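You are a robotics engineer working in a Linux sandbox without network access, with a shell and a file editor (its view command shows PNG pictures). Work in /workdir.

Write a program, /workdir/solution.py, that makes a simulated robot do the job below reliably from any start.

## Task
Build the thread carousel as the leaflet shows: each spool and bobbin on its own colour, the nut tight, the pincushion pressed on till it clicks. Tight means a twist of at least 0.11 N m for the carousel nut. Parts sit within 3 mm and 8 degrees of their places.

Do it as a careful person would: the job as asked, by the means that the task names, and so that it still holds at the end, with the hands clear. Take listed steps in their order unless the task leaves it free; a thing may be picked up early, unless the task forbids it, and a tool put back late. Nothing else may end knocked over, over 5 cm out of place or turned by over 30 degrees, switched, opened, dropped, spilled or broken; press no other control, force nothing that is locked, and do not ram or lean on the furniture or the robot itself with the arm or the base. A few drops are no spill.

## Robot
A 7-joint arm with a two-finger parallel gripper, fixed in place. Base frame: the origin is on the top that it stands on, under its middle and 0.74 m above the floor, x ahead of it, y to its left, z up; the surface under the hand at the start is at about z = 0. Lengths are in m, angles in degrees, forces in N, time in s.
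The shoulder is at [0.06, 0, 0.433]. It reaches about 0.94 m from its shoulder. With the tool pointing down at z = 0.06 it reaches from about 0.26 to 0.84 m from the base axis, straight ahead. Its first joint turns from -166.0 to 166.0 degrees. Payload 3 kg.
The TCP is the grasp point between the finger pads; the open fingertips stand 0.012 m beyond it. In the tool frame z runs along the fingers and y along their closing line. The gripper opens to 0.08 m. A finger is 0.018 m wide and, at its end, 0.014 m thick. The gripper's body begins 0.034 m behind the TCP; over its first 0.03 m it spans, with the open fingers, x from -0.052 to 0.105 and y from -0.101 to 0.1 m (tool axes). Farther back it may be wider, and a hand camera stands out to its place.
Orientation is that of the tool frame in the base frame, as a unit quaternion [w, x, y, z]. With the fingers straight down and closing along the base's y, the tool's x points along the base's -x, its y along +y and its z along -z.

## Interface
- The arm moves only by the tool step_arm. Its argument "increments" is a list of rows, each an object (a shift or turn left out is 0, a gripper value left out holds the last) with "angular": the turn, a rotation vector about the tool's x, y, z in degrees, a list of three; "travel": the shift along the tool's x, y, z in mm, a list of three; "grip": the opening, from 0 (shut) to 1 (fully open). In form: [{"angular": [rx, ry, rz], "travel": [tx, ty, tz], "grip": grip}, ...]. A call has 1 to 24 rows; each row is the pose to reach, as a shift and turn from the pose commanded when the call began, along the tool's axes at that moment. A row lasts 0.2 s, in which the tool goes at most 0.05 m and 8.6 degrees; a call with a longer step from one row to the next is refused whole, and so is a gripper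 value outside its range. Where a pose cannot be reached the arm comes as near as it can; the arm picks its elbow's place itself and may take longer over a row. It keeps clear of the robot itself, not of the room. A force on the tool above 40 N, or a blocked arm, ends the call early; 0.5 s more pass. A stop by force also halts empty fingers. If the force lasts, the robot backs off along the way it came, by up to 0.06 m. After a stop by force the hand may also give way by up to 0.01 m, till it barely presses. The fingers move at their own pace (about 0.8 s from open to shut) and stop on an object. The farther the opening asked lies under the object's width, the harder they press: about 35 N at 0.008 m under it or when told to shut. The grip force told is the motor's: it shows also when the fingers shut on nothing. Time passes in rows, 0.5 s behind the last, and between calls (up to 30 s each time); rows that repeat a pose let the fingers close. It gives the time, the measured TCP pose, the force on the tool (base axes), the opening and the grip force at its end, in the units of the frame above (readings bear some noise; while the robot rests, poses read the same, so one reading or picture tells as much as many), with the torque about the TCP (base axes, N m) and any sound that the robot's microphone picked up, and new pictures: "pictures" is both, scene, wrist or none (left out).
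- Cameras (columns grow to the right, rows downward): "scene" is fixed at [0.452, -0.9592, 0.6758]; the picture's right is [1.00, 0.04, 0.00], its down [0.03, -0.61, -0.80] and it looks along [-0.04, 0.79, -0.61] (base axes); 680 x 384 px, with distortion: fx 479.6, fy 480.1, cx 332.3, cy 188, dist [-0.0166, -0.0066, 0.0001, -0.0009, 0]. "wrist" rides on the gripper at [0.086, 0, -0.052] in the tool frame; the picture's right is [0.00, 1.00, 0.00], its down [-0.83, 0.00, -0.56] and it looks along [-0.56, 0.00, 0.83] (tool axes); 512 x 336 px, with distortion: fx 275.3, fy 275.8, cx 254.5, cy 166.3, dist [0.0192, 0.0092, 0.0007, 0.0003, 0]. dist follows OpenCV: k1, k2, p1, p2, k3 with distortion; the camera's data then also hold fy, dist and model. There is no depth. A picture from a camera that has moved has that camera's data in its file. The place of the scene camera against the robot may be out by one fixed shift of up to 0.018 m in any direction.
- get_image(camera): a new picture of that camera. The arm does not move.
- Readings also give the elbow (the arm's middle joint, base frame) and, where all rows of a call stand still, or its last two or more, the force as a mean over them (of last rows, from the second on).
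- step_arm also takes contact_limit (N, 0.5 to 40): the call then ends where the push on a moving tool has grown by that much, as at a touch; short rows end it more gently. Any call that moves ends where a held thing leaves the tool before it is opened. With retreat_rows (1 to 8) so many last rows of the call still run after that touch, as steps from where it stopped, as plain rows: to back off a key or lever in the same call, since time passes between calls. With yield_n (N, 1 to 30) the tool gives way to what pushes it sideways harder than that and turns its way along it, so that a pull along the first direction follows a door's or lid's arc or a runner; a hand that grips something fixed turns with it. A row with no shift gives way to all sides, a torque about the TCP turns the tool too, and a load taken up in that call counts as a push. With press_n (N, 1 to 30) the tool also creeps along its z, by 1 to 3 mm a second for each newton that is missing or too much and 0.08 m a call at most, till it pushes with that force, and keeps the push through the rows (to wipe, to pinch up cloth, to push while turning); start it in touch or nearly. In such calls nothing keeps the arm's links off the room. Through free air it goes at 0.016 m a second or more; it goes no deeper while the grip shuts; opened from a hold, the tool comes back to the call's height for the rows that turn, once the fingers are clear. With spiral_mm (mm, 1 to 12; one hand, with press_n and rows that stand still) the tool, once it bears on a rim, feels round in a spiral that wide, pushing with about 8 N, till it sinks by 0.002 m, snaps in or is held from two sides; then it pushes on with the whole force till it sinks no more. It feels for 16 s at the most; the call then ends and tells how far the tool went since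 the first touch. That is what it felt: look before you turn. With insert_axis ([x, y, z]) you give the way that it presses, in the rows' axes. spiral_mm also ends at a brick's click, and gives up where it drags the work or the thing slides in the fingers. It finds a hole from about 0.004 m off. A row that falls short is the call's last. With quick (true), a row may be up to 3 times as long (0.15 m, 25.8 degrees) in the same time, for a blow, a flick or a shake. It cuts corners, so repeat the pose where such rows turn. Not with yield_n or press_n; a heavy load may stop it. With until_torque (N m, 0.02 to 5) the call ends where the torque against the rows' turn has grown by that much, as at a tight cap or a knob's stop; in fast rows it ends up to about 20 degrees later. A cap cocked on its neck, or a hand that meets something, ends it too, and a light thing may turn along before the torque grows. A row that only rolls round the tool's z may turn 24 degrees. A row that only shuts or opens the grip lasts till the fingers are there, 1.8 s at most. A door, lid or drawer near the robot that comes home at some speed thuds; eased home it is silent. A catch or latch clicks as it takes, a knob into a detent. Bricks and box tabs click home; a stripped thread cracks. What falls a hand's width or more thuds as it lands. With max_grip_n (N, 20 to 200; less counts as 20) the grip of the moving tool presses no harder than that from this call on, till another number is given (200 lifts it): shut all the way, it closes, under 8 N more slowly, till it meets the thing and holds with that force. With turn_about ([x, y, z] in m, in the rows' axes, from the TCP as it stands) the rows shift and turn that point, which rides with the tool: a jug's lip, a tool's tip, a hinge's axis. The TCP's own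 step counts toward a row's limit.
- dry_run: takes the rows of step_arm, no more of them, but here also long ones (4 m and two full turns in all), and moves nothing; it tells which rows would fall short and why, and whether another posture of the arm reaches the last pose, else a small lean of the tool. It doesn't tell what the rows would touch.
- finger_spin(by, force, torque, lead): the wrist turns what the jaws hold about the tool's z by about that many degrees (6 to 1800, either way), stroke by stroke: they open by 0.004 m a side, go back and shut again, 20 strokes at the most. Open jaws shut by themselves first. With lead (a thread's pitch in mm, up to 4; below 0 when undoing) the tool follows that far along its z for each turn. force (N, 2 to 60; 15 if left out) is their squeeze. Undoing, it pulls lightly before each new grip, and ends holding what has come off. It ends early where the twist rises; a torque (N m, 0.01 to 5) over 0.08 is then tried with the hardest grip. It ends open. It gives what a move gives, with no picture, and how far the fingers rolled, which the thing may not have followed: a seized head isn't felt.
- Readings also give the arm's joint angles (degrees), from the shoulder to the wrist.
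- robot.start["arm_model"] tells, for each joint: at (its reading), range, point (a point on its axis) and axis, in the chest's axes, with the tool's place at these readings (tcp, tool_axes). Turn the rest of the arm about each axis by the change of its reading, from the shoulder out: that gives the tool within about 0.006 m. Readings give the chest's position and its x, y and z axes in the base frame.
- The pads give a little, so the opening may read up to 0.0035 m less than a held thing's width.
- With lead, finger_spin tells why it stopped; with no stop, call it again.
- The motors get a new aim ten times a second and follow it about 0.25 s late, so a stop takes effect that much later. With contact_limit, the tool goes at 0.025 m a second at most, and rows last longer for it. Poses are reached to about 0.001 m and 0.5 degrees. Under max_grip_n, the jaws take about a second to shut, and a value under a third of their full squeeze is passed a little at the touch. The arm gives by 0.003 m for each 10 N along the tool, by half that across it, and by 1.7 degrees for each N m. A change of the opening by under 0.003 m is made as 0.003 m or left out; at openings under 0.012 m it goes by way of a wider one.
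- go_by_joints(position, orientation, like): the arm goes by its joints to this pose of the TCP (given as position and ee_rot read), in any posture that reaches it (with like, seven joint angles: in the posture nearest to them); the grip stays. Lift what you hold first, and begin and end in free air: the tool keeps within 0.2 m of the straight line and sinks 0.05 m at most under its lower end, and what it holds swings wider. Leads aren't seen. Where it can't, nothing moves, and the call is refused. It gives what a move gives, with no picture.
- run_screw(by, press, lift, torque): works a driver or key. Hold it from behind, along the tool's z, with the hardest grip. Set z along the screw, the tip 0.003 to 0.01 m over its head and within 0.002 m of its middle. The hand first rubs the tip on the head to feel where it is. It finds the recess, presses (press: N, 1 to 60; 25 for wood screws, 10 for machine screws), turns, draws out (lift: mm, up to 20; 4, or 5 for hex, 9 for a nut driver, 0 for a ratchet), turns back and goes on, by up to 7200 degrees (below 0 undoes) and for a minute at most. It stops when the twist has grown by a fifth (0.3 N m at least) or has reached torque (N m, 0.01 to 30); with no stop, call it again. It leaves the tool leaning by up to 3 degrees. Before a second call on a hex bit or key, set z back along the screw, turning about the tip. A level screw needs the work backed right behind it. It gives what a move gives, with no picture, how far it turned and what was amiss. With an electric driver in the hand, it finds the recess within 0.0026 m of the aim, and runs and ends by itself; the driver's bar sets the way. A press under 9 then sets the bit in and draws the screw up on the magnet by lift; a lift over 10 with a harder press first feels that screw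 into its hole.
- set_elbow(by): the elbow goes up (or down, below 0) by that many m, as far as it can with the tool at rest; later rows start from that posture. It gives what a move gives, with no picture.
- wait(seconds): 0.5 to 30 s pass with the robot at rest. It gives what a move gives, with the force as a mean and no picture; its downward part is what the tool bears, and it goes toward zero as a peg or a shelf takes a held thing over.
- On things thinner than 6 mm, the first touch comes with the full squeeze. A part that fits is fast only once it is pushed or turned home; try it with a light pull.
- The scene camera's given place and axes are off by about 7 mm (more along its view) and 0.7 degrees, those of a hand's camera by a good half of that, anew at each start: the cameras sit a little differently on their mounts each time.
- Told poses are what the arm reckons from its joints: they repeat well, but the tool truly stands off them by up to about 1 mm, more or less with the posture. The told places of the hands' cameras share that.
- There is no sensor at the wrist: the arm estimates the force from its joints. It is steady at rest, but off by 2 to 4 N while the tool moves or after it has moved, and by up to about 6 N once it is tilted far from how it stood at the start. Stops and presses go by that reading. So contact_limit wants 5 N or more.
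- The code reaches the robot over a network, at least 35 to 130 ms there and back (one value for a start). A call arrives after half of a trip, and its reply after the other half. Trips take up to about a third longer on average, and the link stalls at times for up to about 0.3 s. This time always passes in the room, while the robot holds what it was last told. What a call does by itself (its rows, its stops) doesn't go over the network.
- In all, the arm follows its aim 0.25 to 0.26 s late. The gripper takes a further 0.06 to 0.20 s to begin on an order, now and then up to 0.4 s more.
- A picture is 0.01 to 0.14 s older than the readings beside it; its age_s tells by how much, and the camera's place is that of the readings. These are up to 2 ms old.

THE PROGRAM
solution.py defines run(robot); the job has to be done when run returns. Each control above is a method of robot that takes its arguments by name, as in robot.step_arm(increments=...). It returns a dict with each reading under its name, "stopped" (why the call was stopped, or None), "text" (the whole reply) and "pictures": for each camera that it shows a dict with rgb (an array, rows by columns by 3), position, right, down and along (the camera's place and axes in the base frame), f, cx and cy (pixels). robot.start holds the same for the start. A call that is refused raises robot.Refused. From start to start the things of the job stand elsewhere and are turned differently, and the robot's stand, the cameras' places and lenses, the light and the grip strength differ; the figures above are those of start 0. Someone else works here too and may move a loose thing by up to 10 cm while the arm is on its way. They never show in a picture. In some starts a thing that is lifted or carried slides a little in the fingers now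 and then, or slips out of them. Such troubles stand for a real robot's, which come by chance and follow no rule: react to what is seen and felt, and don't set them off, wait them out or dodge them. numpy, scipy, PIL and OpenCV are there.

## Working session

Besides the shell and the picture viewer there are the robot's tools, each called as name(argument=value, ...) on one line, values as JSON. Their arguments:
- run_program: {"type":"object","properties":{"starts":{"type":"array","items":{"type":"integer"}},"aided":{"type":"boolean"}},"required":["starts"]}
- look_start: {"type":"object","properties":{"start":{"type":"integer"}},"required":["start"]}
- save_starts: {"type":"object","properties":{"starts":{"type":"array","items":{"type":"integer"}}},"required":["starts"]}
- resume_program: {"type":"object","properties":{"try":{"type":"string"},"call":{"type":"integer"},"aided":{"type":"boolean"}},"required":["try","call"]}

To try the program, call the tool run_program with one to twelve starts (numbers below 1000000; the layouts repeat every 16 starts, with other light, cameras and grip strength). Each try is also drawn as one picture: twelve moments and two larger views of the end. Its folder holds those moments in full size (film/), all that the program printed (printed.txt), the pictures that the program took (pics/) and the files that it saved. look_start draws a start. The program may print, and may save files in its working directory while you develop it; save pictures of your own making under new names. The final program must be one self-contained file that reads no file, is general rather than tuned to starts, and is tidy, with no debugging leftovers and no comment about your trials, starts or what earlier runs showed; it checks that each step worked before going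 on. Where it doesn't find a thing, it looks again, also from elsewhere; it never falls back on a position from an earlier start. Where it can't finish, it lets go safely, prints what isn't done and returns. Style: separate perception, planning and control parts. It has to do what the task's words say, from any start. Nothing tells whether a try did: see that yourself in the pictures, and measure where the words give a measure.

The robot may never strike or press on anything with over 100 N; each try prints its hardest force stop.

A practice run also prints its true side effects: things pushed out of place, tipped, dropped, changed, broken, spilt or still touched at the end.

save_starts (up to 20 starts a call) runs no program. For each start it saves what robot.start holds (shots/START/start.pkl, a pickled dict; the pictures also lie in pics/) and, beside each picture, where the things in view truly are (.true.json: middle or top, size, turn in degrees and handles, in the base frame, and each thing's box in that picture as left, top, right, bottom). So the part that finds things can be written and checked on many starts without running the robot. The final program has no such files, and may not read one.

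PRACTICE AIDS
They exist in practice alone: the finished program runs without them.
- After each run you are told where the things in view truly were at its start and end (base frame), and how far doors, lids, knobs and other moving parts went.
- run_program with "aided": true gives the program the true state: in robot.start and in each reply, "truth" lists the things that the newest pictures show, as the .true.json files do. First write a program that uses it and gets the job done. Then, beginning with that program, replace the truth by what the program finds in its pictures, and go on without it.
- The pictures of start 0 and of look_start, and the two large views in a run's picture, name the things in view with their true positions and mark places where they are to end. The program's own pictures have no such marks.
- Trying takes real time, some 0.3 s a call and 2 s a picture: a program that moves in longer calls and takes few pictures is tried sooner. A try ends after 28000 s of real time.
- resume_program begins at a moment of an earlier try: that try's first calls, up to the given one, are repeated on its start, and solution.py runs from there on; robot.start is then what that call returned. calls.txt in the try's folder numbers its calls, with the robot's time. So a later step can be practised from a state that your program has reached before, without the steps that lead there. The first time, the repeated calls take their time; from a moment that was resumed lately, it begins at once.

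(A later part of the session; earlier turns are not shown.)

```bash
cd /workdir; cat src/25_fit.py src/30_board.py
```

```text
# =============================================================================
# Perception: fitting a part's model to edges
# =============================================================================

def hidden_by(drums, points, eye):
    """Which points a row of drums hides from the eye, all in the drums' frame."""
    way = eye - points
    offset = points[:, None, :2] - drums[:, :2]
    a = (way[:, :2] ** 2).sum(1)[:, None] + 1e-12
    b = (offset * way[:, None, :2]).sum(2)
    square = b * b - a * ((offset ** 2).sum(2) - (drums[:, 2] - 0.25 * MM) ** 2)
    root = np.sqrt(np.maximum(square, 0))
    rise = np.where(np.abs(way[:, 2:]) < 1e-9, 1e-9, way[:, 2:])
    low, high = ((drums[:, k] + pad - points[:, 2:]) / rise for k, pad in ((3, 1e-4), (4, -1e-4)))
    enter = np.maximum(np.maximum((-b - root) / a, np.minimum(low, high)), 0)
    leave = np.minimum(np.minimum((-b + root) / a, np.maximum(low, high)), 1)
    return ((square > 0) & (leave > enter)).any(1)


def hidden_by_box(box, points, eye):
    way = eye - points
    way = np.where(np.abs(way) < 1e-9, 1e-9, way)
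    low, high = (box[::2] - points) / way, (box[1::2] - points) / way
    return np.minimum(low, high).max(1).clip(0.003) < np.maximum(low, high).min(1).clip(None, 1)


def in_front(view, shape, pose, others):
    """Those of the other things, parts or boxes, that may hide some of this one."""
    eye = view.pose.p
    way = unit(pose.p - eye)
    found = [other for other in others if not isinstance(other[0], Shape)]
    for other, other_pose in (other for other in others if isinstance(other[0], Shape)):
        along = np.clip((other_pose.p - eye) @ way, 0, norm(pose.p - eye) + shape.reach)
        if norm(other_pose.p - eye - along * way) < shape.reach + other.reach:
            found.append((other, other_pose))
    return found


def unhidden(view, points, others):
    eye = view.pose.p
    seen = view.pose.local(points)[:, 2] > 0.02
    for other, pose in others:
        if isinstance(other, Shape):
            seen &= ~hidden_by(other.outer, pose.local(points), pose.local(eye))
        else:
            seen &= ~hidden_by_box(other, pose.local(points), pose.local(eye))
    return seen


@dataclass
class Outline:
    """Samples along a model's visible edges in one picture."""
    points: np.ndarray
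    pixels: np.ndarray
    normals: np.ndarray
    weights: np.ndarray
    pieces: np.ndarray
    share: float


def outline(shape, pose, view, others=(), spacing=2.0):
    eye = pose.local(view.pose.p)
    runs, all_pieces = [], shape.bodies + shape.spots
    for index, piece in enumerate(all_pieces):
        if isinstance(piece, Spot) and unit(eye - [*piece.at, piece.height])[2] * piece.facing < 0.2:
            continue
        pixels = view.project(pose.world(piece.points)).astype(np.float32)
        hull = cv2.convexHull(pixels, returnPoints=False)[:, 0]
        hull = np.append(hull, hull[0])
        sides = np.diff(pixels[hull], axis=0)
        lengths = np.hypot(*sides.T) + 1e-6
        ends = np.cumsum(lengths)
        count = int(np.clip(ends[-1] / spacing, 6, 300))
        at = (np.arange(count) + 0.5) * ends[-1] / count
        side = np.searchsorted(ends, at)
        rest = ((ends[side] - at) / lengths[side])[:, None]
        runs.append((piece.points[hull[side]] * rest + piece.points[hull[side + 1]] * (1 - rest),
                     sides[side][:, ::-1] * [1, -1] / lengths[side, None],
                     np.full(count, piece.weight), np.full(count, index)))
    points, normals, weights, pieces = (np.concatenate(column) for column in zip(*runs))
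    sunk = np.array([piece.facing * 0.6 * MM if isinstance(piece, Spot) else 0.0 for piece in all_pieces])
    own = ~hidden_by(shape.inner, points + np.outer(sunk[pieces], UP), eye)
    points = pose.world(points)
    pixels = view.project(points)
    keep = own & unhidden(view, points, others)
    keep &= view.shows(pixels + 2 * normals) & view.shows(pixels - 2 * normals)
    return Outline(points[keep], pixels[keep], normals[keep], weights[keep], pieces[keep],
                   keep.sum() / max(own.sum(), 1))


def find_edges(view, edge, spread):
    """For each sample, how far along its normal the likeliest edge lies, and how strong it is."""
    steps = np.arange(-int(2.5 * spread + 2), int(2.5 * spread + 2) + 0.1, 0.5)
    pixels = edge.pixels[:, None] + steps[:, None] * edge.normals[:, None]
    profile = view.sample(view.channels(), pixels)
    slope = np.linalg.norm(profile[:, 2:] - profile[:, :-2], axis=2) * view.shows(pixels)[:, 1:-1]
    middle, steps = slope[:, 1:-1], steps[2:-2]
    peaks = (middle >= slope[:, :-2]) & (middle > slope[:, 2:])
    merit = np.sqrt(middle) * peaks * np.exp(-0.5 * (steps / spread) ** 2)
    best, row = merit.argmax(1), np.arange(len(merit))
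    before, top, after = (slope[row, best + k] for k in range(3))
    fine = 0.25 * np.clip((before - after) / np.minimum(before - 2 * top + after, -1e-9), -2, 2)
    return steps[best] + fine, top * (merit[row, best] > 0)


def edge_equations(shape, pose, view, others, spread):
    """Offsets in pixels, their weights, and how they follow the part's and the camera's motion."""
    edge = outline(shape, pose, view, others)
    if len(edge.points) < 8:
        return np.zeros(0), np.zeros(0), np.zeros((0, 12))
    offsets, strengths = find_edges(view, edge, spread)
    camera = view.pose
    q = camera.local(edge.points)
    scaled = edge.normals * view.f / q[:, 2:]
    slope = np.column_stack([scaled, -(scaled * q[:, :2]).sum(1) / q[:, 2]])
    turned = slope @ camera.R.T
    jacobian = np.hstack([turned, cross(edge.points - pose.p, turned), -slope, -cross(q, slope)])
    weights = edge.weights * strengths ** 2 / (strengths ** 2 + 0.03 ** 2)
    return offsets, weights / (1 + (2 * offsets / spread) ** 2), jacobian


def fit(shape, pose, views, others=(), spreads=(3, 2.5, 2, 1.5, 1.2, 1.2), slack=(5, 5, 5, 20, 20, 20),
        prior=None, frame=np.eye(3), calibrate=False):
    """Refines a pose. It is drawn to the prior, with a slack in mm and degrees on the frame's axes."""
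    prior = prior or pose
    near = [in_front(view, shape, pose, others) for view in views]
    loose = np.concatenate([np.multiply(slack[:3], MM), np.radians(slack[3:]), [0.005] * 3, [0.01] * 3])
    axes = block_diag(frame, frame, np.eye(6))
    stiffness = axes @ np.diag(4 / loose ** 2) @ axes.T
    camera = views[0].camera
    size = 12 if calibrate else 6
    for spread in spreads:
        offsets, weights, jacobian = (np.concatenate(column) for column in zip(
            *[edge_equations(shape, pose, view, front, spread) for view, front in zip(views, near)]))
        tilt = rotation_vector(swing(prior.axis, pose.axis))
        astray = np.concatenate([pose.p - prior.p, tilt, camera.mount.p, rotation_vector(camera.mount.R)])
        if not shape.pegs:
            jacobian[:, 3:6] -= np.outer(jacobian[:, 3:6] @ pose.axis, pose.axis)
        normal = jacobian.T @ (jacobian * weights[:, None]) + stiffness
        pull = jacobian.T @ (weights * offsets) - stiffness @ astray
        step = np.linalg.solve(normal[:size, :size], pull[:size])
        pose = Pose(pose.p + step[:3], rotation(step[3:6]) @ pose.R)
        if calibrate:
            camera.mount = camera.mount @ Pose(step[6:9], rotation(step[9:]))
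    return pose

# =============================================================================
# Perception: the mat and the leaflet
# =============================================================================

def brightest_colour(view):
    """The tint of the pale surfaces that fill most of a wide view."""
    pixels = view.smooth[view.open > 0][::7]
    pale = pixels[(pixels.max(1) < 0.97) & (pixels.min(1) > 0.7 * pixels.max(1))]
    pale = pale[pale.sum(1) >= np.median(pale.sum(1))]
    return np.median(pale / pale.mean(1, keepdims=True), axis=0)


def mat_likeness(view):
    """1 where a pixel looks like the grey-green mat, -1 where it looks like the pale table."""
    rgb = cv2.GaussianBlur(view.smooth, (0, 0), 1.0) / view.camera.white + 0.02
    green, blue = np.log(rgb[..., 1] / rgb[..., 0]), np.log(rgb[..., 1] / rgb[..., 2])
    light = rgb.mean(2)
    burnt_out = view.smooth.max(2) > 0.93
    mat = (green > 0.05) & (blue > -0.1) & (blue < 0.35) & (light > 0.15) & ~burnt_out
    table = (np.abs(green) < 0.05) & (np.abs(blue) < 0.12) & (light > 0.4) | burnt_out
    return (mat.astype(np.float32) - table) * view.open


def on_plane(view, image, points):
    """The image as it lies on a grid of points, zero where the view does not reach."""
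    pixels = view.project(points)
    return view.sample(image, pixels) * (view.shows(pixels) & (view.pose.local(points)[..., 2] > 0.05))


def locate_mat(views, near, span, turns, cell):
    """The mat's pose in the arm's reach, within span of the pose near and at one of the turns."""
    length, width = np.rint(2 * MAT[[1, 3]] / cell / 2).astype(int) * 2
    border = 2 * int(np.ceil(0.012 / cell))
    x, y = np.meshgrid(*(np.arange(-n, n) * cell + cell / 2
                         for n in (int((span + 0.4) / cell), int((span + 0.2) / cell))))
    images = [mat_likeness(view) for view in views]
    best = (-np.inf, None)
    for angle in turns:
        frame = near @ Pose(np.zeros(3), turn(UP, angle))
        grid = frame.world(np.dstack([x, y, np.full_like(x, MAT[5])]))
        votes = sum(on_plane(view, image, grid) for view, image in zip(views, images))
        votes = np.clip(votes, -1, 1).astype(np.float32)
        inside, wider = (cv2.boxFilter(votes, -1, (length + k, width + k), normalize=False,
                                       borderType=cv2.BORDER_CONSTANT) for k in (0, border))
        merit = (2 * inside - wider) / (length * width) * (np.hypot(grid[..., 0], grid[..., 1]) < 0.78)
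        at = np.unravel_index(merit.argmax(), merit.shape)
        if merit[at] > best[0]:
            best = (merit[at], frame @ Pose(np.array([x[at] - cell / 2, y[at] - cell / 2, 0.0])))
    return best[1] if best[0] > 0.25 else None


def leaflet_pose(mat, along=0.0, back=0.0, twist=0.0):
    return mat @ Pose(LEAFLET_PLACE + [along, back, 0], turn(UP, twist) @ turn([1, 0, 0], LEAFLET_LEAN))


def ink(view, width, blur):
    """How much darker each pixel is than the paper within about this many pixels."""
    light = view.smooth.min(2)
    paper = cv2.morphologyEx(light, cv2.MORPH_CLOSE, np.ones((width, width)))
    depth = np.minimum((paper - light) / (paper + 0.05), 0.08 if width < 10 else 0.6) * view.open
    return cv2.GaussianBlur(depth.astype(np.float32), (0, 0), blur)


def locate_leaflet(views, mat):
    """Matches the darkest drawings on the sheet, then the grid that frames its twelve panels."""
    x, y = (c.ravel() for c in np.meshgrid(np.arange(-195, 200, 10), np.arange(15, 270, 10)))
    drawn = np.max([np.clip(0.5 + (r - np.hypot(x - u, y - v)) / 10, 0, 1) for u, v, r in DRAWINGS], axis=0)
    drawings = (np.column_stack([x, y, 0 * x]) * MM, drawn - 1.3 * drawn.mean())
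    lines = [(x, y, 1, 0) for x in range(-200, 201, 100) for y in range(20, 270, 14)]
    lines += [(x, y, 0, 1) for x in range(-190, 200, 20) for y in (10, 97, 184, 271)]
    on, across = (np.pad(np.array(lines)[:, k:k + 2], ((0, 0), (0, 1))) for k in (0, 2))
    grid = (np.vstack([on, on + 4 * across, on - 4 * across]) * MM, np.repeat([1, -0.5, -0.5], len(on)))
    best = np.zeros(3)
    for (probes, weights), width, blur, spans, counts in (
            (drawings, 61, 2.0, (0.16, 0.05, 8), (33, 11, 5)), (drawings, 61, 1.0, (0.009, 0.009, 3), (7, 7, 7)),
            (grid, 5, 0.8, (0.004, 0.004, 1), (7, 7, 5))):
        images = [ink(view, width, blur) for view in views]
        along, back, twists = (middle + span * np.linspace(-1, 1, count)
                               for middle, span, count in zip(best, spans, counts))
        shifts = np.array([(a, b) for a in along for b in back])
        found = []
        for twist in twists:
            points = leaflet_pose(mat, twist=twist).world(probes) + (shifts @ mat.R[:, :2].T)[:, None]
            merit = sum(on_plane(view, image, points) for view, image in zip(views, images)) @ weights
            found.append((merit.max(), *shifts[merit.argmax()], twist))
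        best = np.array(max(found)[1:])
    return leaflet_pose(mat, *best)
```

```bash
cd /workdir; cat src/35_find.py src/40_kin.py
```

```text
# =============================================================================
# Perception: finding parts by their colours
# =============================================================================

# Hue and its half width in degrees, then the ranges of saturation and of brightness.
PAINTS = {
    "red": (0, 8, 0.30, 1, 0, 2), "orange": (21, 5, 0.33, 1, 0, 2), "yellow": (51, 8, 0.29, 1, 0, 2),
    "green": (128, 20, 0.16, 1, 0, 2), "blue": (-133, 12, 0.18, 1, 0, 2),
    "purple": (-80, 20, 0.13, 1, 0, 2), "wood": (44, 17, 0.07, 0.22, 0.3, 2),
    "brass": (44, 8, 0.16, 0.31, 0.2, 2), "teal": (182, 18, 0.055, 0.15, 0, 0.6),
    "brown": (19, 9, 0.11, 0.33, 0, 0.6), "white": (30, 60, 0, 0.055, 0.45, 2),
}
LEADING_PAINT = {"foot": "teal", "ring": "brass", "tier": "wood", "dish": "white", "nut": "brown",
                 "pincushion": "red"}


def leading_paint(name):
    return LEADING_PAINT.get(name.split()[-1], name.split()[0])


def hues(view):
    """Hue, saturation and brightness of each pixel, with the camera's tint taken out."""
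    if "hues" not in view.cache:
        r, g, b = np.moveaxis(view.smooth / view.camera.white, 2, 0)
        u, v = r - (g + b) / 2, 0.866 * (g - b)
        view.cache["hues"] = (np.degrees(np.arctan2(v, u)), np.hypot(u, v) / (r + g + b + 0.06),
                              np.maximum(np.maximum(r, g), b))
    return view.cache["hues"]


def busyness(view):
    """0 on plain surfaces and straight edges, 1 where edges run several ways, as on a small part."""
    if "busy" not in view.cache:
        light = np.log(view.smooth.mean(2) + 0.15)
        dx, dy = (cv2.Sobel(light, cv2.CV_32F, *order, scale=1 / 8) for order in ((1, 0), (0, 1)))
        blur = 0.005 * view.f[0] / max(view.pose.p[2], 0.1)
        a, b, c = (cv2.GaussianBlur(m, (0, 0), blur) for m in (dx * dx, dx * dy, dy * dy))
        weaker = np.sqrt(np.maximum((a + c) / 2 - np.hypot((a - c) / 2, b), 0))
        view.cache["busy"] = np.clip((weaker - 0.005) / 0.008, 0, 1)
    return view.cache["busy"]


def likeness(view, paint):
    """1 where a pixel has this paint, -1 where it has not, 0 where it is too dark to tell."""
    if paint not in PAINTS:
        return np.zeros(view.open.shape, np.float32)
    if paint not in view.cache:
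        hue, saturation, value = hues(view)
        middle, half, weak, strong, dark, bright = PAINTS[paint]
        off_hue = (np.abs(wrap(hue - middle)) - half) / (0.4 * half + 2)
        if paint == "white":
            off_hue = np.minimum(off_hue, (saturation - 0.015) / 0.01)
        off = np.max([off_hue, (weak - saturation) / (0.4 * weak + 0.01), (saturation - strong) / 0.06,
                      (dark - value) / 0.15, (value - bright) / 0.15], axis=0)
        share = np.clip(1 - off, 0, 1)
        if paint == "white":
            share *= busyness(view)
        if paint in ("brass", "wood"):
            glare = np.clip((view.smooth[..., :2].min(2) - 0.9) / 0.05, 0, 1) * busyness(view)
            share = np.maximum(share, 0.8 * glare)
        view.cache[paint] = ((2 * share - 1) * np.clip((value - 0.05) / 0.1, 0, 1)).astype(np.float32)
    return view.cache[paint]


def unexplained(view, world, *without):
    """1 for the pixels that show neither the leaflet, the robot nor a part already placed."""
    mask = view.open.copy()
    view.fill(mask, world.leaflet.world(corners(LEAFLET)), 0)
    for box in ROBOT_BODY:
        view.fill(mask, corners(box), 0)
    for shape, pose in world.others(*without):
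        for body in shape.bodies:
            view.fill(mask, pose.world(body.points), 0)
    return cv2.erode(mask, np.ones((3, 3), np.uint8)).astype(np.float32)


def paint_scores(shape, p, R, views, masks, others=()):
    """For many poses, the area whose colours agree less the area that does not, and the area seen."""
    skin = shape.skin
    points = p[:, None] + skin.points @ R.transpose(0, 2, 1)
    agreeing, seen = np.zeros((2, len(p)))
    for view, mask in zip(views, masks):
        toward = np.einsum("hi,hij->hj", unit(view.pose.p - p), R)
        areas = np.maximum(toward @ skin.areas.T, 0) * min(1.0, 0.35 / norm(view.pose.p - p[0]))
        at = np.clip(np.rint(view.project(points)).astype(int), 0, view.size - 1)
        at = at[..., 1] * view.size[0] + at[..., 0]
        areas *= mask.ravel()[at] * unhidden(view, points.reshape(-1, 3), in_front(
            view, shape, Pose(p[0]), others)).reshape(at.shape)
        for paint in set(skin.materials) & set(PAINTS):
            own = skin.materials == paint
            agreeing += (areas[:, own] * likeness(view, paint).ravel()[at[:, own]]).sum(1)
            seen += areas[:, own].sum(1)
    return agreeing / shape.reach ** 2, seen / shape.reach ** 2


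def edge_score(shape, pose, views, others):
    """The share of the model's outline that lies on edges in the pictures."""
    found = total = 0.0
    for view in views:
        edge = outline(shape, pose, view, in_front(view, shape, pose, others))
        if len(edge.points) >= 8:
            offsets, strengths = find_edges(view, edge, 1.5)
            found += edge.weights @ (np.exp(-(offsets / 1.2) ** 2) * np.minimum(strengths / 0.04, 1))
            total += edge.weights.sum()
    return found / (total + 10)


def attitudes(shape):
    """The ways in which a part may lie, and how unusual each is."""
    if shape.pegs:
        return np.array([turn(UP, a) for a in range(0, 360, 15)]), np.zeros(24)
    tilts = [(0, 1, 0.0), (18, 6, 0.06), (38, 10, 0.08), (64, 12, 0.12), (90, 24, 0.03)]
    if shape.radius > 0.04:
        tilts = tilts[:1]
    elif shape is SHAPES["nut"]:
        tilts += [(134, 12, 0.03)]
    found = [(turn(level(a), tilt), oddness) for tilt, count, oddness in tilts
             for a in np.arange(count) * 360 / count if not (shape.reversible and tilt == 90 and a >= 180)]
    return np.array([R for R, _ in found]), np.array([oddness for _, oddness in found])


def resting_height(world, shape, p, R):
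    """How high the middle of the part lies when it touches the ground, for many poses."""
    rim = shape.points[::4] @ R.transpose(0, 2, 1)
    return (world.ground(p[:, None] + rim) - rim[..., 2]).max(1)


def settled(world, shape, pose):
    """The pose squarely standing or lying on the ground that is near this one, if any is."""
    tilt = angle_between(pose.axis, UP)
    if 25 < tilt < 70 or 110 < tilt < 160:
        return None
    axis = unit(pose.axis * [1, 1, 0]) if 70 <= tilt <= 110 else UP * np.sign(pose.axis[2])
    R = swing(pose.axis, axis) @ pose.R
    rise = -(shape.points @ R[2]).min()
    grounds = world.ground(pose.p + circle((0, 0), 0.003, 0.0, 6))
    return Pose(np.array([*pose.p[:2], rise + grounds[np.abs(grounds + rise - pose.p[2]).argmin()]]), R)


def leaning(world, shape, pose):
    """The pose of a standing part that has tipped off an edge of the mat or the rack, if it would."""
    R = np.array([turn(axis, angle) for axis in world.mat.R.T[:2] for angle in range(-42, 43, 2)])
    R = R @ swing(pose.axis, UP) @ pose.R
    heights = resting_height(world, shape, np.tile(pose.p, (len(R), 1)), R)
    best = heights.argmin()
    return Pose(np.array([*pose.p[:2], heights[best]]), R[best]) if R[best, 2, 2] < 0.9999 else None


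@dataclass
class Sighting:
    """A pose with the shares of its colours and edges that agree, and how much of it was seen."""
    pose: Pose
    paint: float = 0.0
    edges: float = 0.0
    seen: float = 0.0
    square: bool = False

    @property
    def merit(self):
        return (self.paint + 3 * self.edges + 0.2 * self.square) * self.seen / (self.seen + 0.3)

    @property
    def sure(self):
        return self.paint > 0.0 and self.paint + 2 * self.edges > 1.3 and self.seen > 0.4

    @property
    def sharp(self):
        """Sure by its outline too, so that a tier's colour dot cannot pass for it."""
        return self.sure and self.edges > 0.5


def best_of(sightings):
    return max(sightings, key=lambda sighting: sighting.merit, default=None)


class Finder:
    """Looks for one part in some views, among the other parts of the world."""

    def __init__(self, world, name, views, aloft=False):
        """A part that is aloft, in the hand or on the carousel, may show in front of the others."""
        self.world, self.name, self.shape = world.without(name), name, SHAPES[name]
        self.views, self.others = views, world.screens(name)
        self.masks = [view.open if aloft else unexplained(view, world, name) for view in views]

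    def best_views(self, pose, count=5):
        """The views that show most of the part from nearest, with their masks."""
        points = pose.world(self.shape.skin.points[::5])
        worth = [(view.shows(view.project(points)) & (view.pose.local(points)[:, 2] > 0.03)).mean() ** 2
                 / norm(view.pose.p - pose.p) for view in self.views]
        chosen = [k for k in np.argsort(worth)[::-1][:count] if worth[k] > 0.1]
        return [self.views[k] for k in chosen], [self.masks[k] for k in chosen]

    def judge(self, pose, square=False):
        views, masks = self.best_views(pose)
        agreeing, seen = paint_scores(self.shape, pose.p[None], pose.R[None], views, masks, self.others)
        return Sighting(pose, agreeing[0] / (seen[0] + 1e-6),
                        edge_score(self.shape, pose, views, self.others), seen[0], square)

    def fitted(self, pose, slack, frame=np.eye(3), rough=3 * MM):
        """Fits the edges, which may at first be off by about rough."""
        views, _ = self.best_views(pose)
        if not views:
            return pose
        first = max(2.0, rough * views[0].f[0] / norm(views[0].pose.p - pose.p))
        spreads = np.geomspace(first, 1.2, 6 + int(first / 3))
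        return fit(self.shape, pose, views, self.others, spreads, slack, frame=frame)

    def refine(self, guess):
        """Fits the part freely and as squarely at rest, and takes what suits the pictures better."""
        free = self.fitted(guess, (5, 5, 5, 20, 20, 20))
        found = [self.judge(free)]
        for pose in (settled(self.world, self.shape, guess), settled(self.world, self.shape, free)):
            if pose and not any(norm(pose.p - s.pose.p) < 1.5 * MM and s.square for s in found):
                pose = self.fitted(pose, (5, 5, 0.15, 0.02, 0.02, 20))
                rest = resting_height(self.world, self.shape, pose.p[None], pose.R[None])[0]
                found.append(self.judge(pose, square=abs(rest - pose.p[2]) < 2 * MM))
        tipped = free.axis[2] > 0.7 and leaning(self.world, self.shape, free)
        if tipped:
            found.append(self.judge(self.fitted(tipped, (5, 5, 2, 5, 5, 20))))
        best = best_of(found)
        if self.shape.reversible and best.pose.axis[2] < 0:
            best.pose = best.pose @ Pose(np.zeros(3), turn([1, 0, 0], 180))
        return best

    def places(self, middle, half_sizes, count):
        """Points where the part's leading paint gathers, in a rectangle in line with the mat."""
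        cell = 0.004
        x, y = np.meshgrid(*(np.arange(-half, half, cell) for half in half_sizes))
        grid = middle.p + np.dstack([x, y, 0 * x]) @ self.world.mat.R.T
        grid[..., 2] = min(self.shape.height / 2, 0.008) + np.maximum(self.world.ground(grid), MAT[5])
        blur = 0.45 * self.shape.radius / cell
        votes, seen = np.zeros((2, *x.shape), np.float32)
        for view, mask in zip(self.views, self.masks):
            paint = np.maximum(likeness(view, leading_paint(self.name)), 0)
            votes += on_plane(view, paint * mask, grid)
            seen += on_plane(view, mask, grid)
        votes = cv2.GaussianBlur(votes, (0, 0), blur) / (cv2.GaussianBlur(seen, (0, 0), blur) + 0.5)
        peaks = (votes >= cv2.dilate(votes, np.ones((5, 5)))) & (votes > max(0.03, 0.3 * votes.max()))
        return grid[peaks][np.argsort(-votes[peaks])[:count]]

    def guesses(self, place, count):
        """The poses near a place whose colours agree best, in unlike attitudes."""
        views, masks = self.best_views(Pose(place), 4)
        axes, oddness = attitudes(self.shape)
        p = np.tile(place, (len(axes), 1))
        ring = np.vstack([np.zeros(3), circle((0, 0), 1.0, 0.0, 7)])
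        R = np.repeat(axes, len(ring), axis=0)
        for step in np.geomspace(0.004 + 0.4 * self.shape.radius, 0.0015, 5 + int(self.shape.radius / 0.02)):
            tried = (p[:, None] + step * ring).reshape(-1, 3)
            tried[:, 2] = resting_height(self.world, self.shape, tried, R)
            scores = paint_scores(self.shape, tried, R, views, masks)[0].reshape(len(axes), -1)
            p = tried.reshape(len(axes), -1, 3)[np.arange(len(axes)), scores.argmax(1)]
        scores = scores.max(1) - oddness * np.abs(scores).max()
        chosen = []
        for k in np.argsort(-scores):
            if scores[k] > 0 and all(angle_between(axes[k, :, 2], pose.axis) > 24 for pose in chosen):
                chosen.append(Pose(p[k], axes[k]))
        return chosen[:count]

    def improve(self, sighting):
        """Where the edges agree poorly, starts afresh from other attitudes on the same spot."""
        if sighting is None or sighting.edges > 0.72 or sighting.paint < -0.2:
            return sighting
        pose = sighting.pose
        if self.shape.radius > 0.04:
            sole = Pose(self.shape.height / 2 * UP)
            stand = (pose @ sole.inverse()).p
            starts = [Pose(stand, R @ swing(pose.axis, UP) @ pose.R) @ sole for R in [np.eye(3)] + [
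                turn(level(a), tilt) for tilt in (3, 6.5) for a in range(0, 360, 45)]]
        else:
            R = attitudes(self.shape)[0]
            heights = resting_height(self.world, self.shape, np.tile(pose.p, (len(R), 1)), R)
            starts = [Pose(np.array([*pose.p[:2], (z + pose.p[2]) / 2]), axes) for z, axes in zip(heights, R)]
        views, _ = self.best_views(pose, 3)
        spread = max(2.0, 2 * MM * views[0].f[0] / norm(views[0].pose.p - pose.p)) if views else 0
        tried = [fit(self.shape, start, views, self.others, (spread, spread, 2)) for start in starts if views]
        tried.sort(key=lambda p: -edge_score(self.shape, p, views, self.others))
        return best_of([sighting] + [self.refine(start) for start in tried[:3]])

    def search(self, middle, half_sizes):
        """The best sighting within a rectangle round the pose middle, or None."""
        guesses = [self.guesses(place, 3) for place in self.places(middle, half_sizes, 4)]
        firsts = [(self.refine(poses[0]), poses[1:]) for poses in guesses if poses]
        least = 0.7 * max((first.merit for first, _ in firsts), default=0)
        return self.improve(best_of([first for first, _ in firsts] + [
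            self.refine(pose) for first, rest in firsts if first.merit >= least for pose in rest]))

# =============================================================================
# Planning: the arm's joints
# =============================================================================

def cross(a, b):
    return a[..., [1, 2, 0]] * b[..., [2, 0, 1]] - a[..., [2, 0, 1]] * b[..., [1, 2, 0]]


class Kinematics:
    """Forward and inverse kinematics of many postures at once, angles in radians."""

    STIFFNESS = np.array([0.3, 0.05, 1.0, 0.05, 0.4, 0.1, 0.03])
    LIMIT_MARGIN = np.radians([8, 5, 8, 4, 8, 5, 8])

    def __init__(self, start):
        model = start["arm_model"]
        chest = Pose(np.array(start["chest position"]), np.array(start["chest axes"]).T)
        self.zero = np.radians(model["at"])
        self.low, self.high = np.radians(model["range"]).T + np.outer([1, -1], self.LIMIT_MARGIN)
        self.points = chest.world(model["point"])
        self.axes = unit(model["axis"]) @ chest.R.T
        self.tool = chest @ Pose(np.array(model["tcp"]), np.array(model["tool_axes"]).T)
        self.spin = np.array([np.cross(np.eye(3), axis) for axis in self.axes])

    def forward(self, q):
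        """Joint points, joint axes, tool positions and tool axes for each row of q."""
        q = np.atleast_2d(q) - self.zero
        sin, cos = np.sin(q)[..., None, None], np.cos(q)[..., None, None]
        turns = np.eye(3) + sin * self.spin + (1 - cos) * (self.spin @ self.spin)
        R, t = np.tile(np.eye(3), (len(q), 1, 1)), np.zeros((len(q), 3))
        points, axes = np.empty((2, len(q), 7, 3))
        for j in range(7):
            points[:, j], axes[:, j] = R @ self.points[j] + t, R @ self.axes[j]
            R = R @ turns[:, j]
            t = points[:, j] - R @ self.points[j]
        return points, axes, R @ self.tool.p + t, R @ self.tool.R

    def converge(self, q, p, R, liked=None, steps=30):
        """Moves postures q to the tool poses; with liked, the spare freedom leans to that posture."""
        q = np.array(q)
        give = 1 / self.STIFFNESS if liked is not None else np.ones(7)
        for step in range(steps + 1):
            points, axes, at, frame = self.forward(q)
            miss = np.hstack([p - at, 0.3 * Rotation.from_matrix(
                R @ frame.transpose(0, 2, 1)).as_rotvec()])
            size = np.linalg.norm(miss, axis=1)
            if step == steps or (liked is None and size.max() < 2e-4):
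                break
            J = np.concatenate([cross(axes, at[:, None] - points), 0.3 * axes], 2).transpose(0, 2, 1)
            drift = np.zeros_like(q)
            if liked is not None and step < steps - 6:
                tight = np.maximum(self.low + 0.3 - q, 0) - np.maximum(q - self.high + 0.3, 0)
                drift = 0.3 * (liked - q) + 1.0 * tight * give
                drift /= np.maximum(1, np.abs(drift).max(1, keepdims=True) / 0.3)
            free = (J * (give * np.where((q <= self.low) | (q >= self.high), 0.02, 1))[:, None])
            damping = (1e-4 + 0.1 * size ** 2)[:, None, None] * np.eye(6)
            pull = np.linalg.solve(free @ J.transpose(0, 2, 1) + damping,
                                   miss[..., None] - J @ drift[..., None])
            change = drift + (free.transpose(0, 2, 1) @ pull)[..., 0]
            change /= np.maximum(1, np.abs(change).max(1, keepdims=True) / 0.5)
            q = np.clip(q + change, self.low, self.high)
        return q, size < 1e-3

    def solve(self, poses):
        """An elbow-up posture for each pose and its cost, which is infinite where none exists."""
        p, R = np.array([t.p for t in poses]), np.array([t.R for t in poses])
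        wrist = p - 0.2 * R[:, :, 2] - self.points[0]
        bearing = np.arctan2(wrist[:, 1], wrist[:, 0])
        roll = bearing - np.arctan2(-R[:, 0, 1], R[:, 1, 1])
        middle = (self.low[6] + self.high[6]) / 2
        liked = np.tile(np.radians([0.0, 30, 0, 115, 0, 35, 0]), (len(poses), 1))
        liked[:, 0] = bearing
        liked[:, 6] = (roll - middle + np.pi) % (2 * np.pi) - np.pi + middle
        q, reached = self.converge(liked, p, R, liked)
        tight = np.maximum(self.low + 0.25 - q, 0) + np.maximum(q - self.high + 0.25, 0)
        stretched = np.maximum(np.radians(45) - q[:, 3], 0)
        cost = (0.5 * (q - liked) ** 2 @ self.STIFFNESS + 16 * (tight ** 2).sum(1)
                + 5 * stretched ** 2)
        return q, np.where(reached, cost, np.inf)

    def follow(self, q, poses):
        """The postures along a path of tool poses, or None where the arm cannot follow it."""
        postures = []
        for pose in poses:
            found, reached = self.converge(q[None], pose.p[None], pose.R[None], steps=12)
            if not reached[0]:
                return None
            q = found[0]
            postures.append(q)
        return np.array(postures)

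    def links(self, q):
        """Balls (x, y, z, radius) that cover the forearm and the wrist in each posture."""
        points, axes, at, frame = self.forward(q)
        elbow, wrist, along, side = points[:, 3], points[:, 4], axes[:, 4], axes[:, 5]
        balls = [(elbow, 0.09)] + [(wrist - back * along, 0.066) for back in (0.07, 0.14, 0.21, 0.28)]
        balls += [(wrist - back * along + offset * side, 0.05) for back in (0.07, 0.14) for offset in (-0.06, 0.06)]
        balls += [(wrist + offset * side, 0.062) for offset in (-0.06, 0, 0.06)]
        balls += [(at - back * frame[:, :, 2], 0.052) for back in (0.14, 0.18, 0.22, 0.26)]
        return np.stack([np.column_stack([c, np.full(len(c), r)]) for c, r in balls], 1)
```

```bash
cd /workdir; cat src/45_world.py
```

```text
# =============================================================================
# Planning: room for the hand
# =============================================================================

class World:
    """What is believed to stand where: the mat, the leaflet and the pose of each part."""

    def __init__(self):
        self.mat = None
        self.leaflet = None
        self.parts = {}
        self.built = []

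    def ground(self, points):
        """The height of what a thing would lie on: the table, the mat, the rack or the carousel."""
        x, y, _ = np.moveaxis(self.mat.local(points), -1, 0)
        heights = [box[5] * ((box[0] <= x) & (x <= box[1]) & (box[2] <= y) & (y <= box[3]))
                   for box in (RACK, MAT)]
        for name in set(DECKS) & set(self.built):
            middle, shape = self.parts[name].p, SHAPES[name]
            over = np.linalg.norm((points - middle)[..., :2], axis=-1) < shape.radius
            heights.append(over * (middle[2] - shape.height / 2 + DECKS[name]))
        return np.max(heights, axis=0)

    def seat(self, name):
        """Where the part belongs on the carousel, and how far the post or peg rises above that."""
        carrier, half = CARRIERS[name], SHAPES[name].height / 2
        shape, pose = SHAPES[carrier], self.parts[carrier]
        if carrier != "foot":
            return pose @ Pose(shape.pegs[name.split()[0]] + half * UP), shape.peg_length
        rise = SHAPES["nut"].height - KNOB_TOP if name == "pincushion" else shape.height - STACK[name]
        return pose @ Pose((STACK[name] + half - shape.height / 2) * UP), rise

    def put(self, name, pose):
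        """Records a part's pose; whatever is built onto it goes along."""
        if name in self.built:
            change = pose @ self.parts[name].inverse()
            for rider in self.riders(name):
                self.parts[rider] = change @ self.parts[rider]
        self.parts[name] = pose

    def riders(self, name):
        return [n for n in self.built if n != name and name in (CARRIERS[n], "foot")]

    def loose(self):
        return [name for name in self.parts if name not in self.built]

    def is_on_carousel(self, name):
        return bool(self.without(name).ground(self.parts[name].p) > RACK[5])

    def lift_off(self, name):
        """How far a part that stands round its post or peg has to rise to come free of it."""
        if CARRIERS[name] not in self.built or name == "foot":
            return 0.0
        seat, rise = self.seat(name)
        x, y, z = seat.local(self.parts[name].p)
        return max(rise - z, 0.0) if np.hypot(x, y) < 0.006 else 0.0

    def without(self, *names):
        world = copy(self)
        world.parts = {n: pose for n, pose in self.parts.items() if n not in names}
        world.built = [n for n in self.built if n not in names]
        return world

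    def ahead(self, name):
        """The world as it will be when this part's turn has come."""
        world = self.without()
        for earlier in ORDER[1:ORDER.index(name)]:
            if earlier not in world.built:
                world.parts[earlier] = world.seat(earlier)[0]
                world.built.append(earlier)
        return world

    def others(self, *names):
        return [(SHAPES[n], pose) for n, pose in self.parts.items() if n not in names]

    def screens(self, *names):
        """Everything that may hide the named parts."""
        return self.others(*names) + [(MAT, self.mat), (RACK, self.mat), (LEAFLET, self.leaflet)]

    def floor(self):
        solids = Solids()
        solids.add_box(Pose(np.zeros(3)), np.array([-3, 3, -3, 3, -1, 0]), 0)
        solids.add_box(self.mat, MAT, 0)
        return solids

    def things(self, *without):
        solids = Solids()
        for box in [RACK, *RACK_PINS]:
            solids.add_box(self.mat, box, 0)
        solids.add_box(self.mat, WALL, 20 * MM)
        solids.add_box(self.leaflet, LEAFLET, 6 * MM)
        for box in ROBOT_BODY:
            solids.add_box(Pose(np.zeros(3)), box, 2 * MM, robot=True)
        for shape, pose in self.others(*without):
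            solids.add_part(shape, pose, 0.5 * MM)
        return solids

    def obstacles(self, *without):
        solids = self.things(*without)
        solids.rows += self.floor().rows
        return solids


class Solids:
    """Boxes and drums, each with the berth that it is to be given."""

    def __init__(self):
        self.rows = []
        self.table = None

    def add_box(self, pose, box, berth, robot=False):
        low, high = box[::2], box[1::2]
        self.rows.append((pose.world((low + high) / 2), pose.R, (high - low) / 2, False, berth, robot))

    def add_part(self, shape, pose, berth):
        for x, y, radius, low, high in shape.outer:
            half = np.array([radius, 1.0, (high - low) / 2])
            self.rows.append((pose.world([x, y, (low + high) / 2]), pose.R, half, True, berth, False))

    def distance(self, points, index):
        """From points (n, k, 3) to the solids index (n): the gaps (n, k) beyond the berth."""
        if self.table is None:
            self.table = [np.array(column) for column in zip(*self.rows)]
        centre, R, half, is_drum, berth, _ = (column[index] for column in self.table)
        q = np.abs((points - centre[:, None]) @ R)
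        q[is_drum, :, 0] = np.hypot(q[is_drum, :, 0], q[is_drum, :, 1])
        q -= half[:, None]
        outside = np.maximum(q, 0)
        return (np.sqrt(np.einsum("nki,nki->nk", outside, outside))
                + np.minimum(q.max(2), 0) - berth[:, None])

    def point_gaps(self, points):
        index = np.arange(len(self.rows))
        return self.distance(np.tile(points, (len(index), 1, 1)), index).min(0)

    def link_gap(self, balls):
        """The least gap for each posture, given as balls (postures, k, 4)."""
        index = np.array([i for i, row in enumerate(self.rows) if not row[5]])
        flat = balls.reshape(-1, 4)
        gaps = self.distance(np.tile(flat[:, :3], (len(index), 1, 1)), index) - flat[:, 3]
        return gaps.min(0).reshape(balls.shape[:2]).min(1)

    def gap(self, cells, poses, enough=0.012):
        """The least gap between a moving body and the solids, for each of its poses."""
        p, R = np.array([t.p for t in poses]), np.array([t.R for t in poses])
        index = np.arange(len(self.rows))
        near = self.distance(np.tile(p, (len(index), 1, 1)), index) < cells.reach + enough
        solid, pose = np.nonzero(near)
        centres = p[:, None] + cells.centres @ R.transpose(0, 2, 1)
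        rough = self.distance(centres[pose], solid) - cells.radii - cells.berths
        pair, cell = np.nonzero(rough < enough)
        least = np.full(len(poses), enough)
        np.minimum.at(least, pose[pair], rough[pair, cell] + 2 * cells.radii[cell])
        worth = rough[pair, cell] < least[pose[pair]]
        worth &= least[pose[pair]] > -0.004
        solid, pose, cell = solid[pair[worth]], pose[pair[worth]], cell[worth]
        if len(cell):
            points = p[pose][:, None] + cells.points[cell] @ R[pose].transpose(0, 2, 1)
            np.minimum.at(least, pose, self.distance(points, solid).min(1) - cells.berths[cell])
        return least


class Cells:
    """A moving body as small bunches of points, each bunch with a berth of its own."""

    LATTICE = np.array([[x, y, z] for x in range(4) for y in range(4) for z in range(4)
                        if {x, y, z} & {0, 3}]) / 3

    def __init__(self, bunches):
        self.points = np.array([points for points, _ in bunches])
        self.berths = np.array([berth for _, berth in bunches])
        self.centres = self.points.mean(1)
        self.radii = np.linalg.norm(self.points - self.centres[:, None], axis=2).max(1)
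        self.reach = (np.linalg.norm(self.centres, axis=1) + self.radii + self.berths).max()

    @classmethod
    def of_box(cls, box, size, berth, pose=Pose(np.zeros(3))):
        span = box[1::2] - box[::2]
        count = np.ceil(span / size).astype(int)
        return [(pose.world(box[::2] + (np.array(cell) + cls.LATTICE) * span / count), berth)
                for cell in np.ndindex(*count)]

    @classmethod
    def of_part(cls, shape, pose, berth):
        points = []
        for x, y, radius, low, high in shape.outer:
            rings = [(radius, z) for z in np.linspace(low, high, int((high - low) / 0.006) + 2)]
            rings += [(r, z) for r in np.arange(0.003, radius, 0.006) for z in (low, high)]
            points += [circle((x, y), r, z, int(r / 0.0008) + 6) for r, z in rings]
        bunches, pending = [], [pose.world(np.vstack(points))]
        while pending:
            group = pending.pop()
            if len(group) <= len(cls.LATTICE):
                bunches.append((np.resize(group, cls.LATTICE.shape), berth))
            else:
                pending += np.array_split(group[group[:, np.ptp(group, axis=0).argmax()].argsort()], 2)
        return bunches


HAND_BUNCHES = (Cells.of_box(CAMERA_CASE, 0.02, 3 * MM, CAMERA)
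                + [bunch for k, box in enumerate(HAND)
                   for bunch in Cells.of_box(box, 0.021 if k < 3 else 0.028, 3 * MM)])


@lru_cache(maxsize=32)
def hand_bunches(opening):
    return HAND_BUNCHES + [bunch for box in finger_boxes(opening) for bunch in Cells.of_box(box, 0.0145, 1 * MM)]


def hand_cells(opening, hold=None):
    """The hand with its fingers this far apart, and the part that it holds."""
    return Cells(hand_bunches(round(opening, 4)) + (Cells.of_part(hold.shape, hold.pose, 0.0) if hold else []))


def line(start, end, step=0.008, degrees=6.0):
    """Poses along the straight way from start to end, without the start."""
    spin = np.degrees(norm(rotation_vector(start.R.T @ end.R)))
    count = max(1, int(np.ceil(max(norm(end.p - start.p) / step, spin / degrees))))
    return [start.toward(end, (k + 1) / count) for k in range(count)]


class Router:
    """Finds ways through free air, as postures that the joints pass through in straight lines."""

    BERTH = 0.015

    def __init__(self, kinematics, world):
        self.kinematics, self.world = kinematics, world

    def tool_poses(self, postures):
        _, _, at, frames = self.kinematics.forward(postures)
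        return [Pose(p, R) for p, R in zip(at, frames)]

    def gaps(self, postures, cells, solids):
        return np.minimum(solids.gap(cells, self.tool_poses(postures), self.BERTH),
                          solids.link_gap(self.kinematics.links(postures)))

    def is_clear(self, a, b, cells, solids):
        """Near its ends a way may be as tight as the ends themselves."""
        count = int(np.abs(b - a) @ [0.7, 0.7, 0.4, 0.5, 0.25, 0.25, 0.12] / 0.025) + 3
        gaps = self.gaps(np.linspace(a, b, count), cells, solids)
        k = np.arange(count)
        asked = np.minimum(gaps[0] + 0.003 * k, gaps[-1] + 0.003 * k[::-1]) - 0.001
        return bool((gaps >= np.minimum(asked, self.BERTH - 1e-6)).all())

    def way_out(self, pose, posture, cells, solids):
        """The nearest pose with room all round that a straight move reaches, and its posture."""
        for direction in (UP, unit(UP - pose.axis), -pose.axis):
            poses = [pose.moved(far * direction) for far in np.arange(0, 0.18, 0.01)]
            gaps = solids.gap(cells, poses, self.BERTH)
            free = np.argmax(gaps > self.BERTH - 1e-6)
            if free and gaps[:free].min() > min(gaps[0], 0.003) - 0.001:
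                path = self.kinematics.follow(posture, line(pose, poses[free], 0.03))
                if path is not None:
                    return poses[free], path[-1]
        return pose, posture

    def raised(self, posture):
        """Postures above this one, with the hand drawn toward the middle of its reach."""
        pose = self.tool_poses(posture)[0]
        bearing, radius = level(heading(pose.p)), norm(pose.p[:2])
        found = []
        for lift, pull in ((0.05, 0), (0.11, 0), (0.18, 0), (0.06, 0.3), (0.14, 0.5), (0.24, 0.7)):
            goal = pose.moved(lift * UP + pull * (0.5 - radius) * bearing)
            path = self.kinematics.follow(posture, line(pose, goal, 0.06))
            if path is not None:
                found.append(path[-1])
        return found

    def route(self, start, goal, cells, solids):
        """The postures to pass after start, the last being goal; None if no way is found."""
        if self.is_clear(start, goal, cells, solids):
            return [goal]
        nodes = [start, goal, *self.raised(start), *self.raised(goal)]
        for share in (0.0, 0.5, 1.0):
            between = start + share * (goal - start)
            nodes.append(np.array([between[0], -0.1, 0, 2.2, 0, 0.9, between[6]]))
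        nodes = [q for q, gap in zip(nodes, self.gaps(np.array(nodes), cells, solids))
                 if gap > self.BERTH - 1e-6 or q is start or q is goal]
        length = np.array([[0.3 + norm((a - b) * [1, 1, 1, 1, 0.5, 0.5, 0.2]) for a in nodes]
                           for b in nodes])
        tested = set()
        while True:
            cost, before = dijkstra(np.where(np.isinf(length), 0, length), indices=0,
                                    return_predecessors=True)
            if np.isinf(cost[1]):
                return None
            order = [1]
            while order[0] != 0:
                order.insert(0, before[order[0]])
            for i, j in zip(order[:-1], order[1:]):
                if (i, j) not in tested and not self.is_clear(nodes[i], nodes[j], cells, solids):
                    length[i, j] = length[j, i] = np.inf
                    break
                tested.add((i, j))
            else:
                return [nodes[i] for i in order[1:]]

    def hops(self, start, goal):
        """Splits a move till the tool stays near the straight line in each piece."""
        at = np.array([t.p for t in self.tool_poses(np.linspace(start, goal, 7))])
        if np.linalg.norm(at - np.linspace(at[0], at[-1], 7), axis=1).max() < 0.045:
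            return [goal]
        middle = (start + goal) / 2
        return self.hops(start, middle) + self.hops(middle, goal)
```

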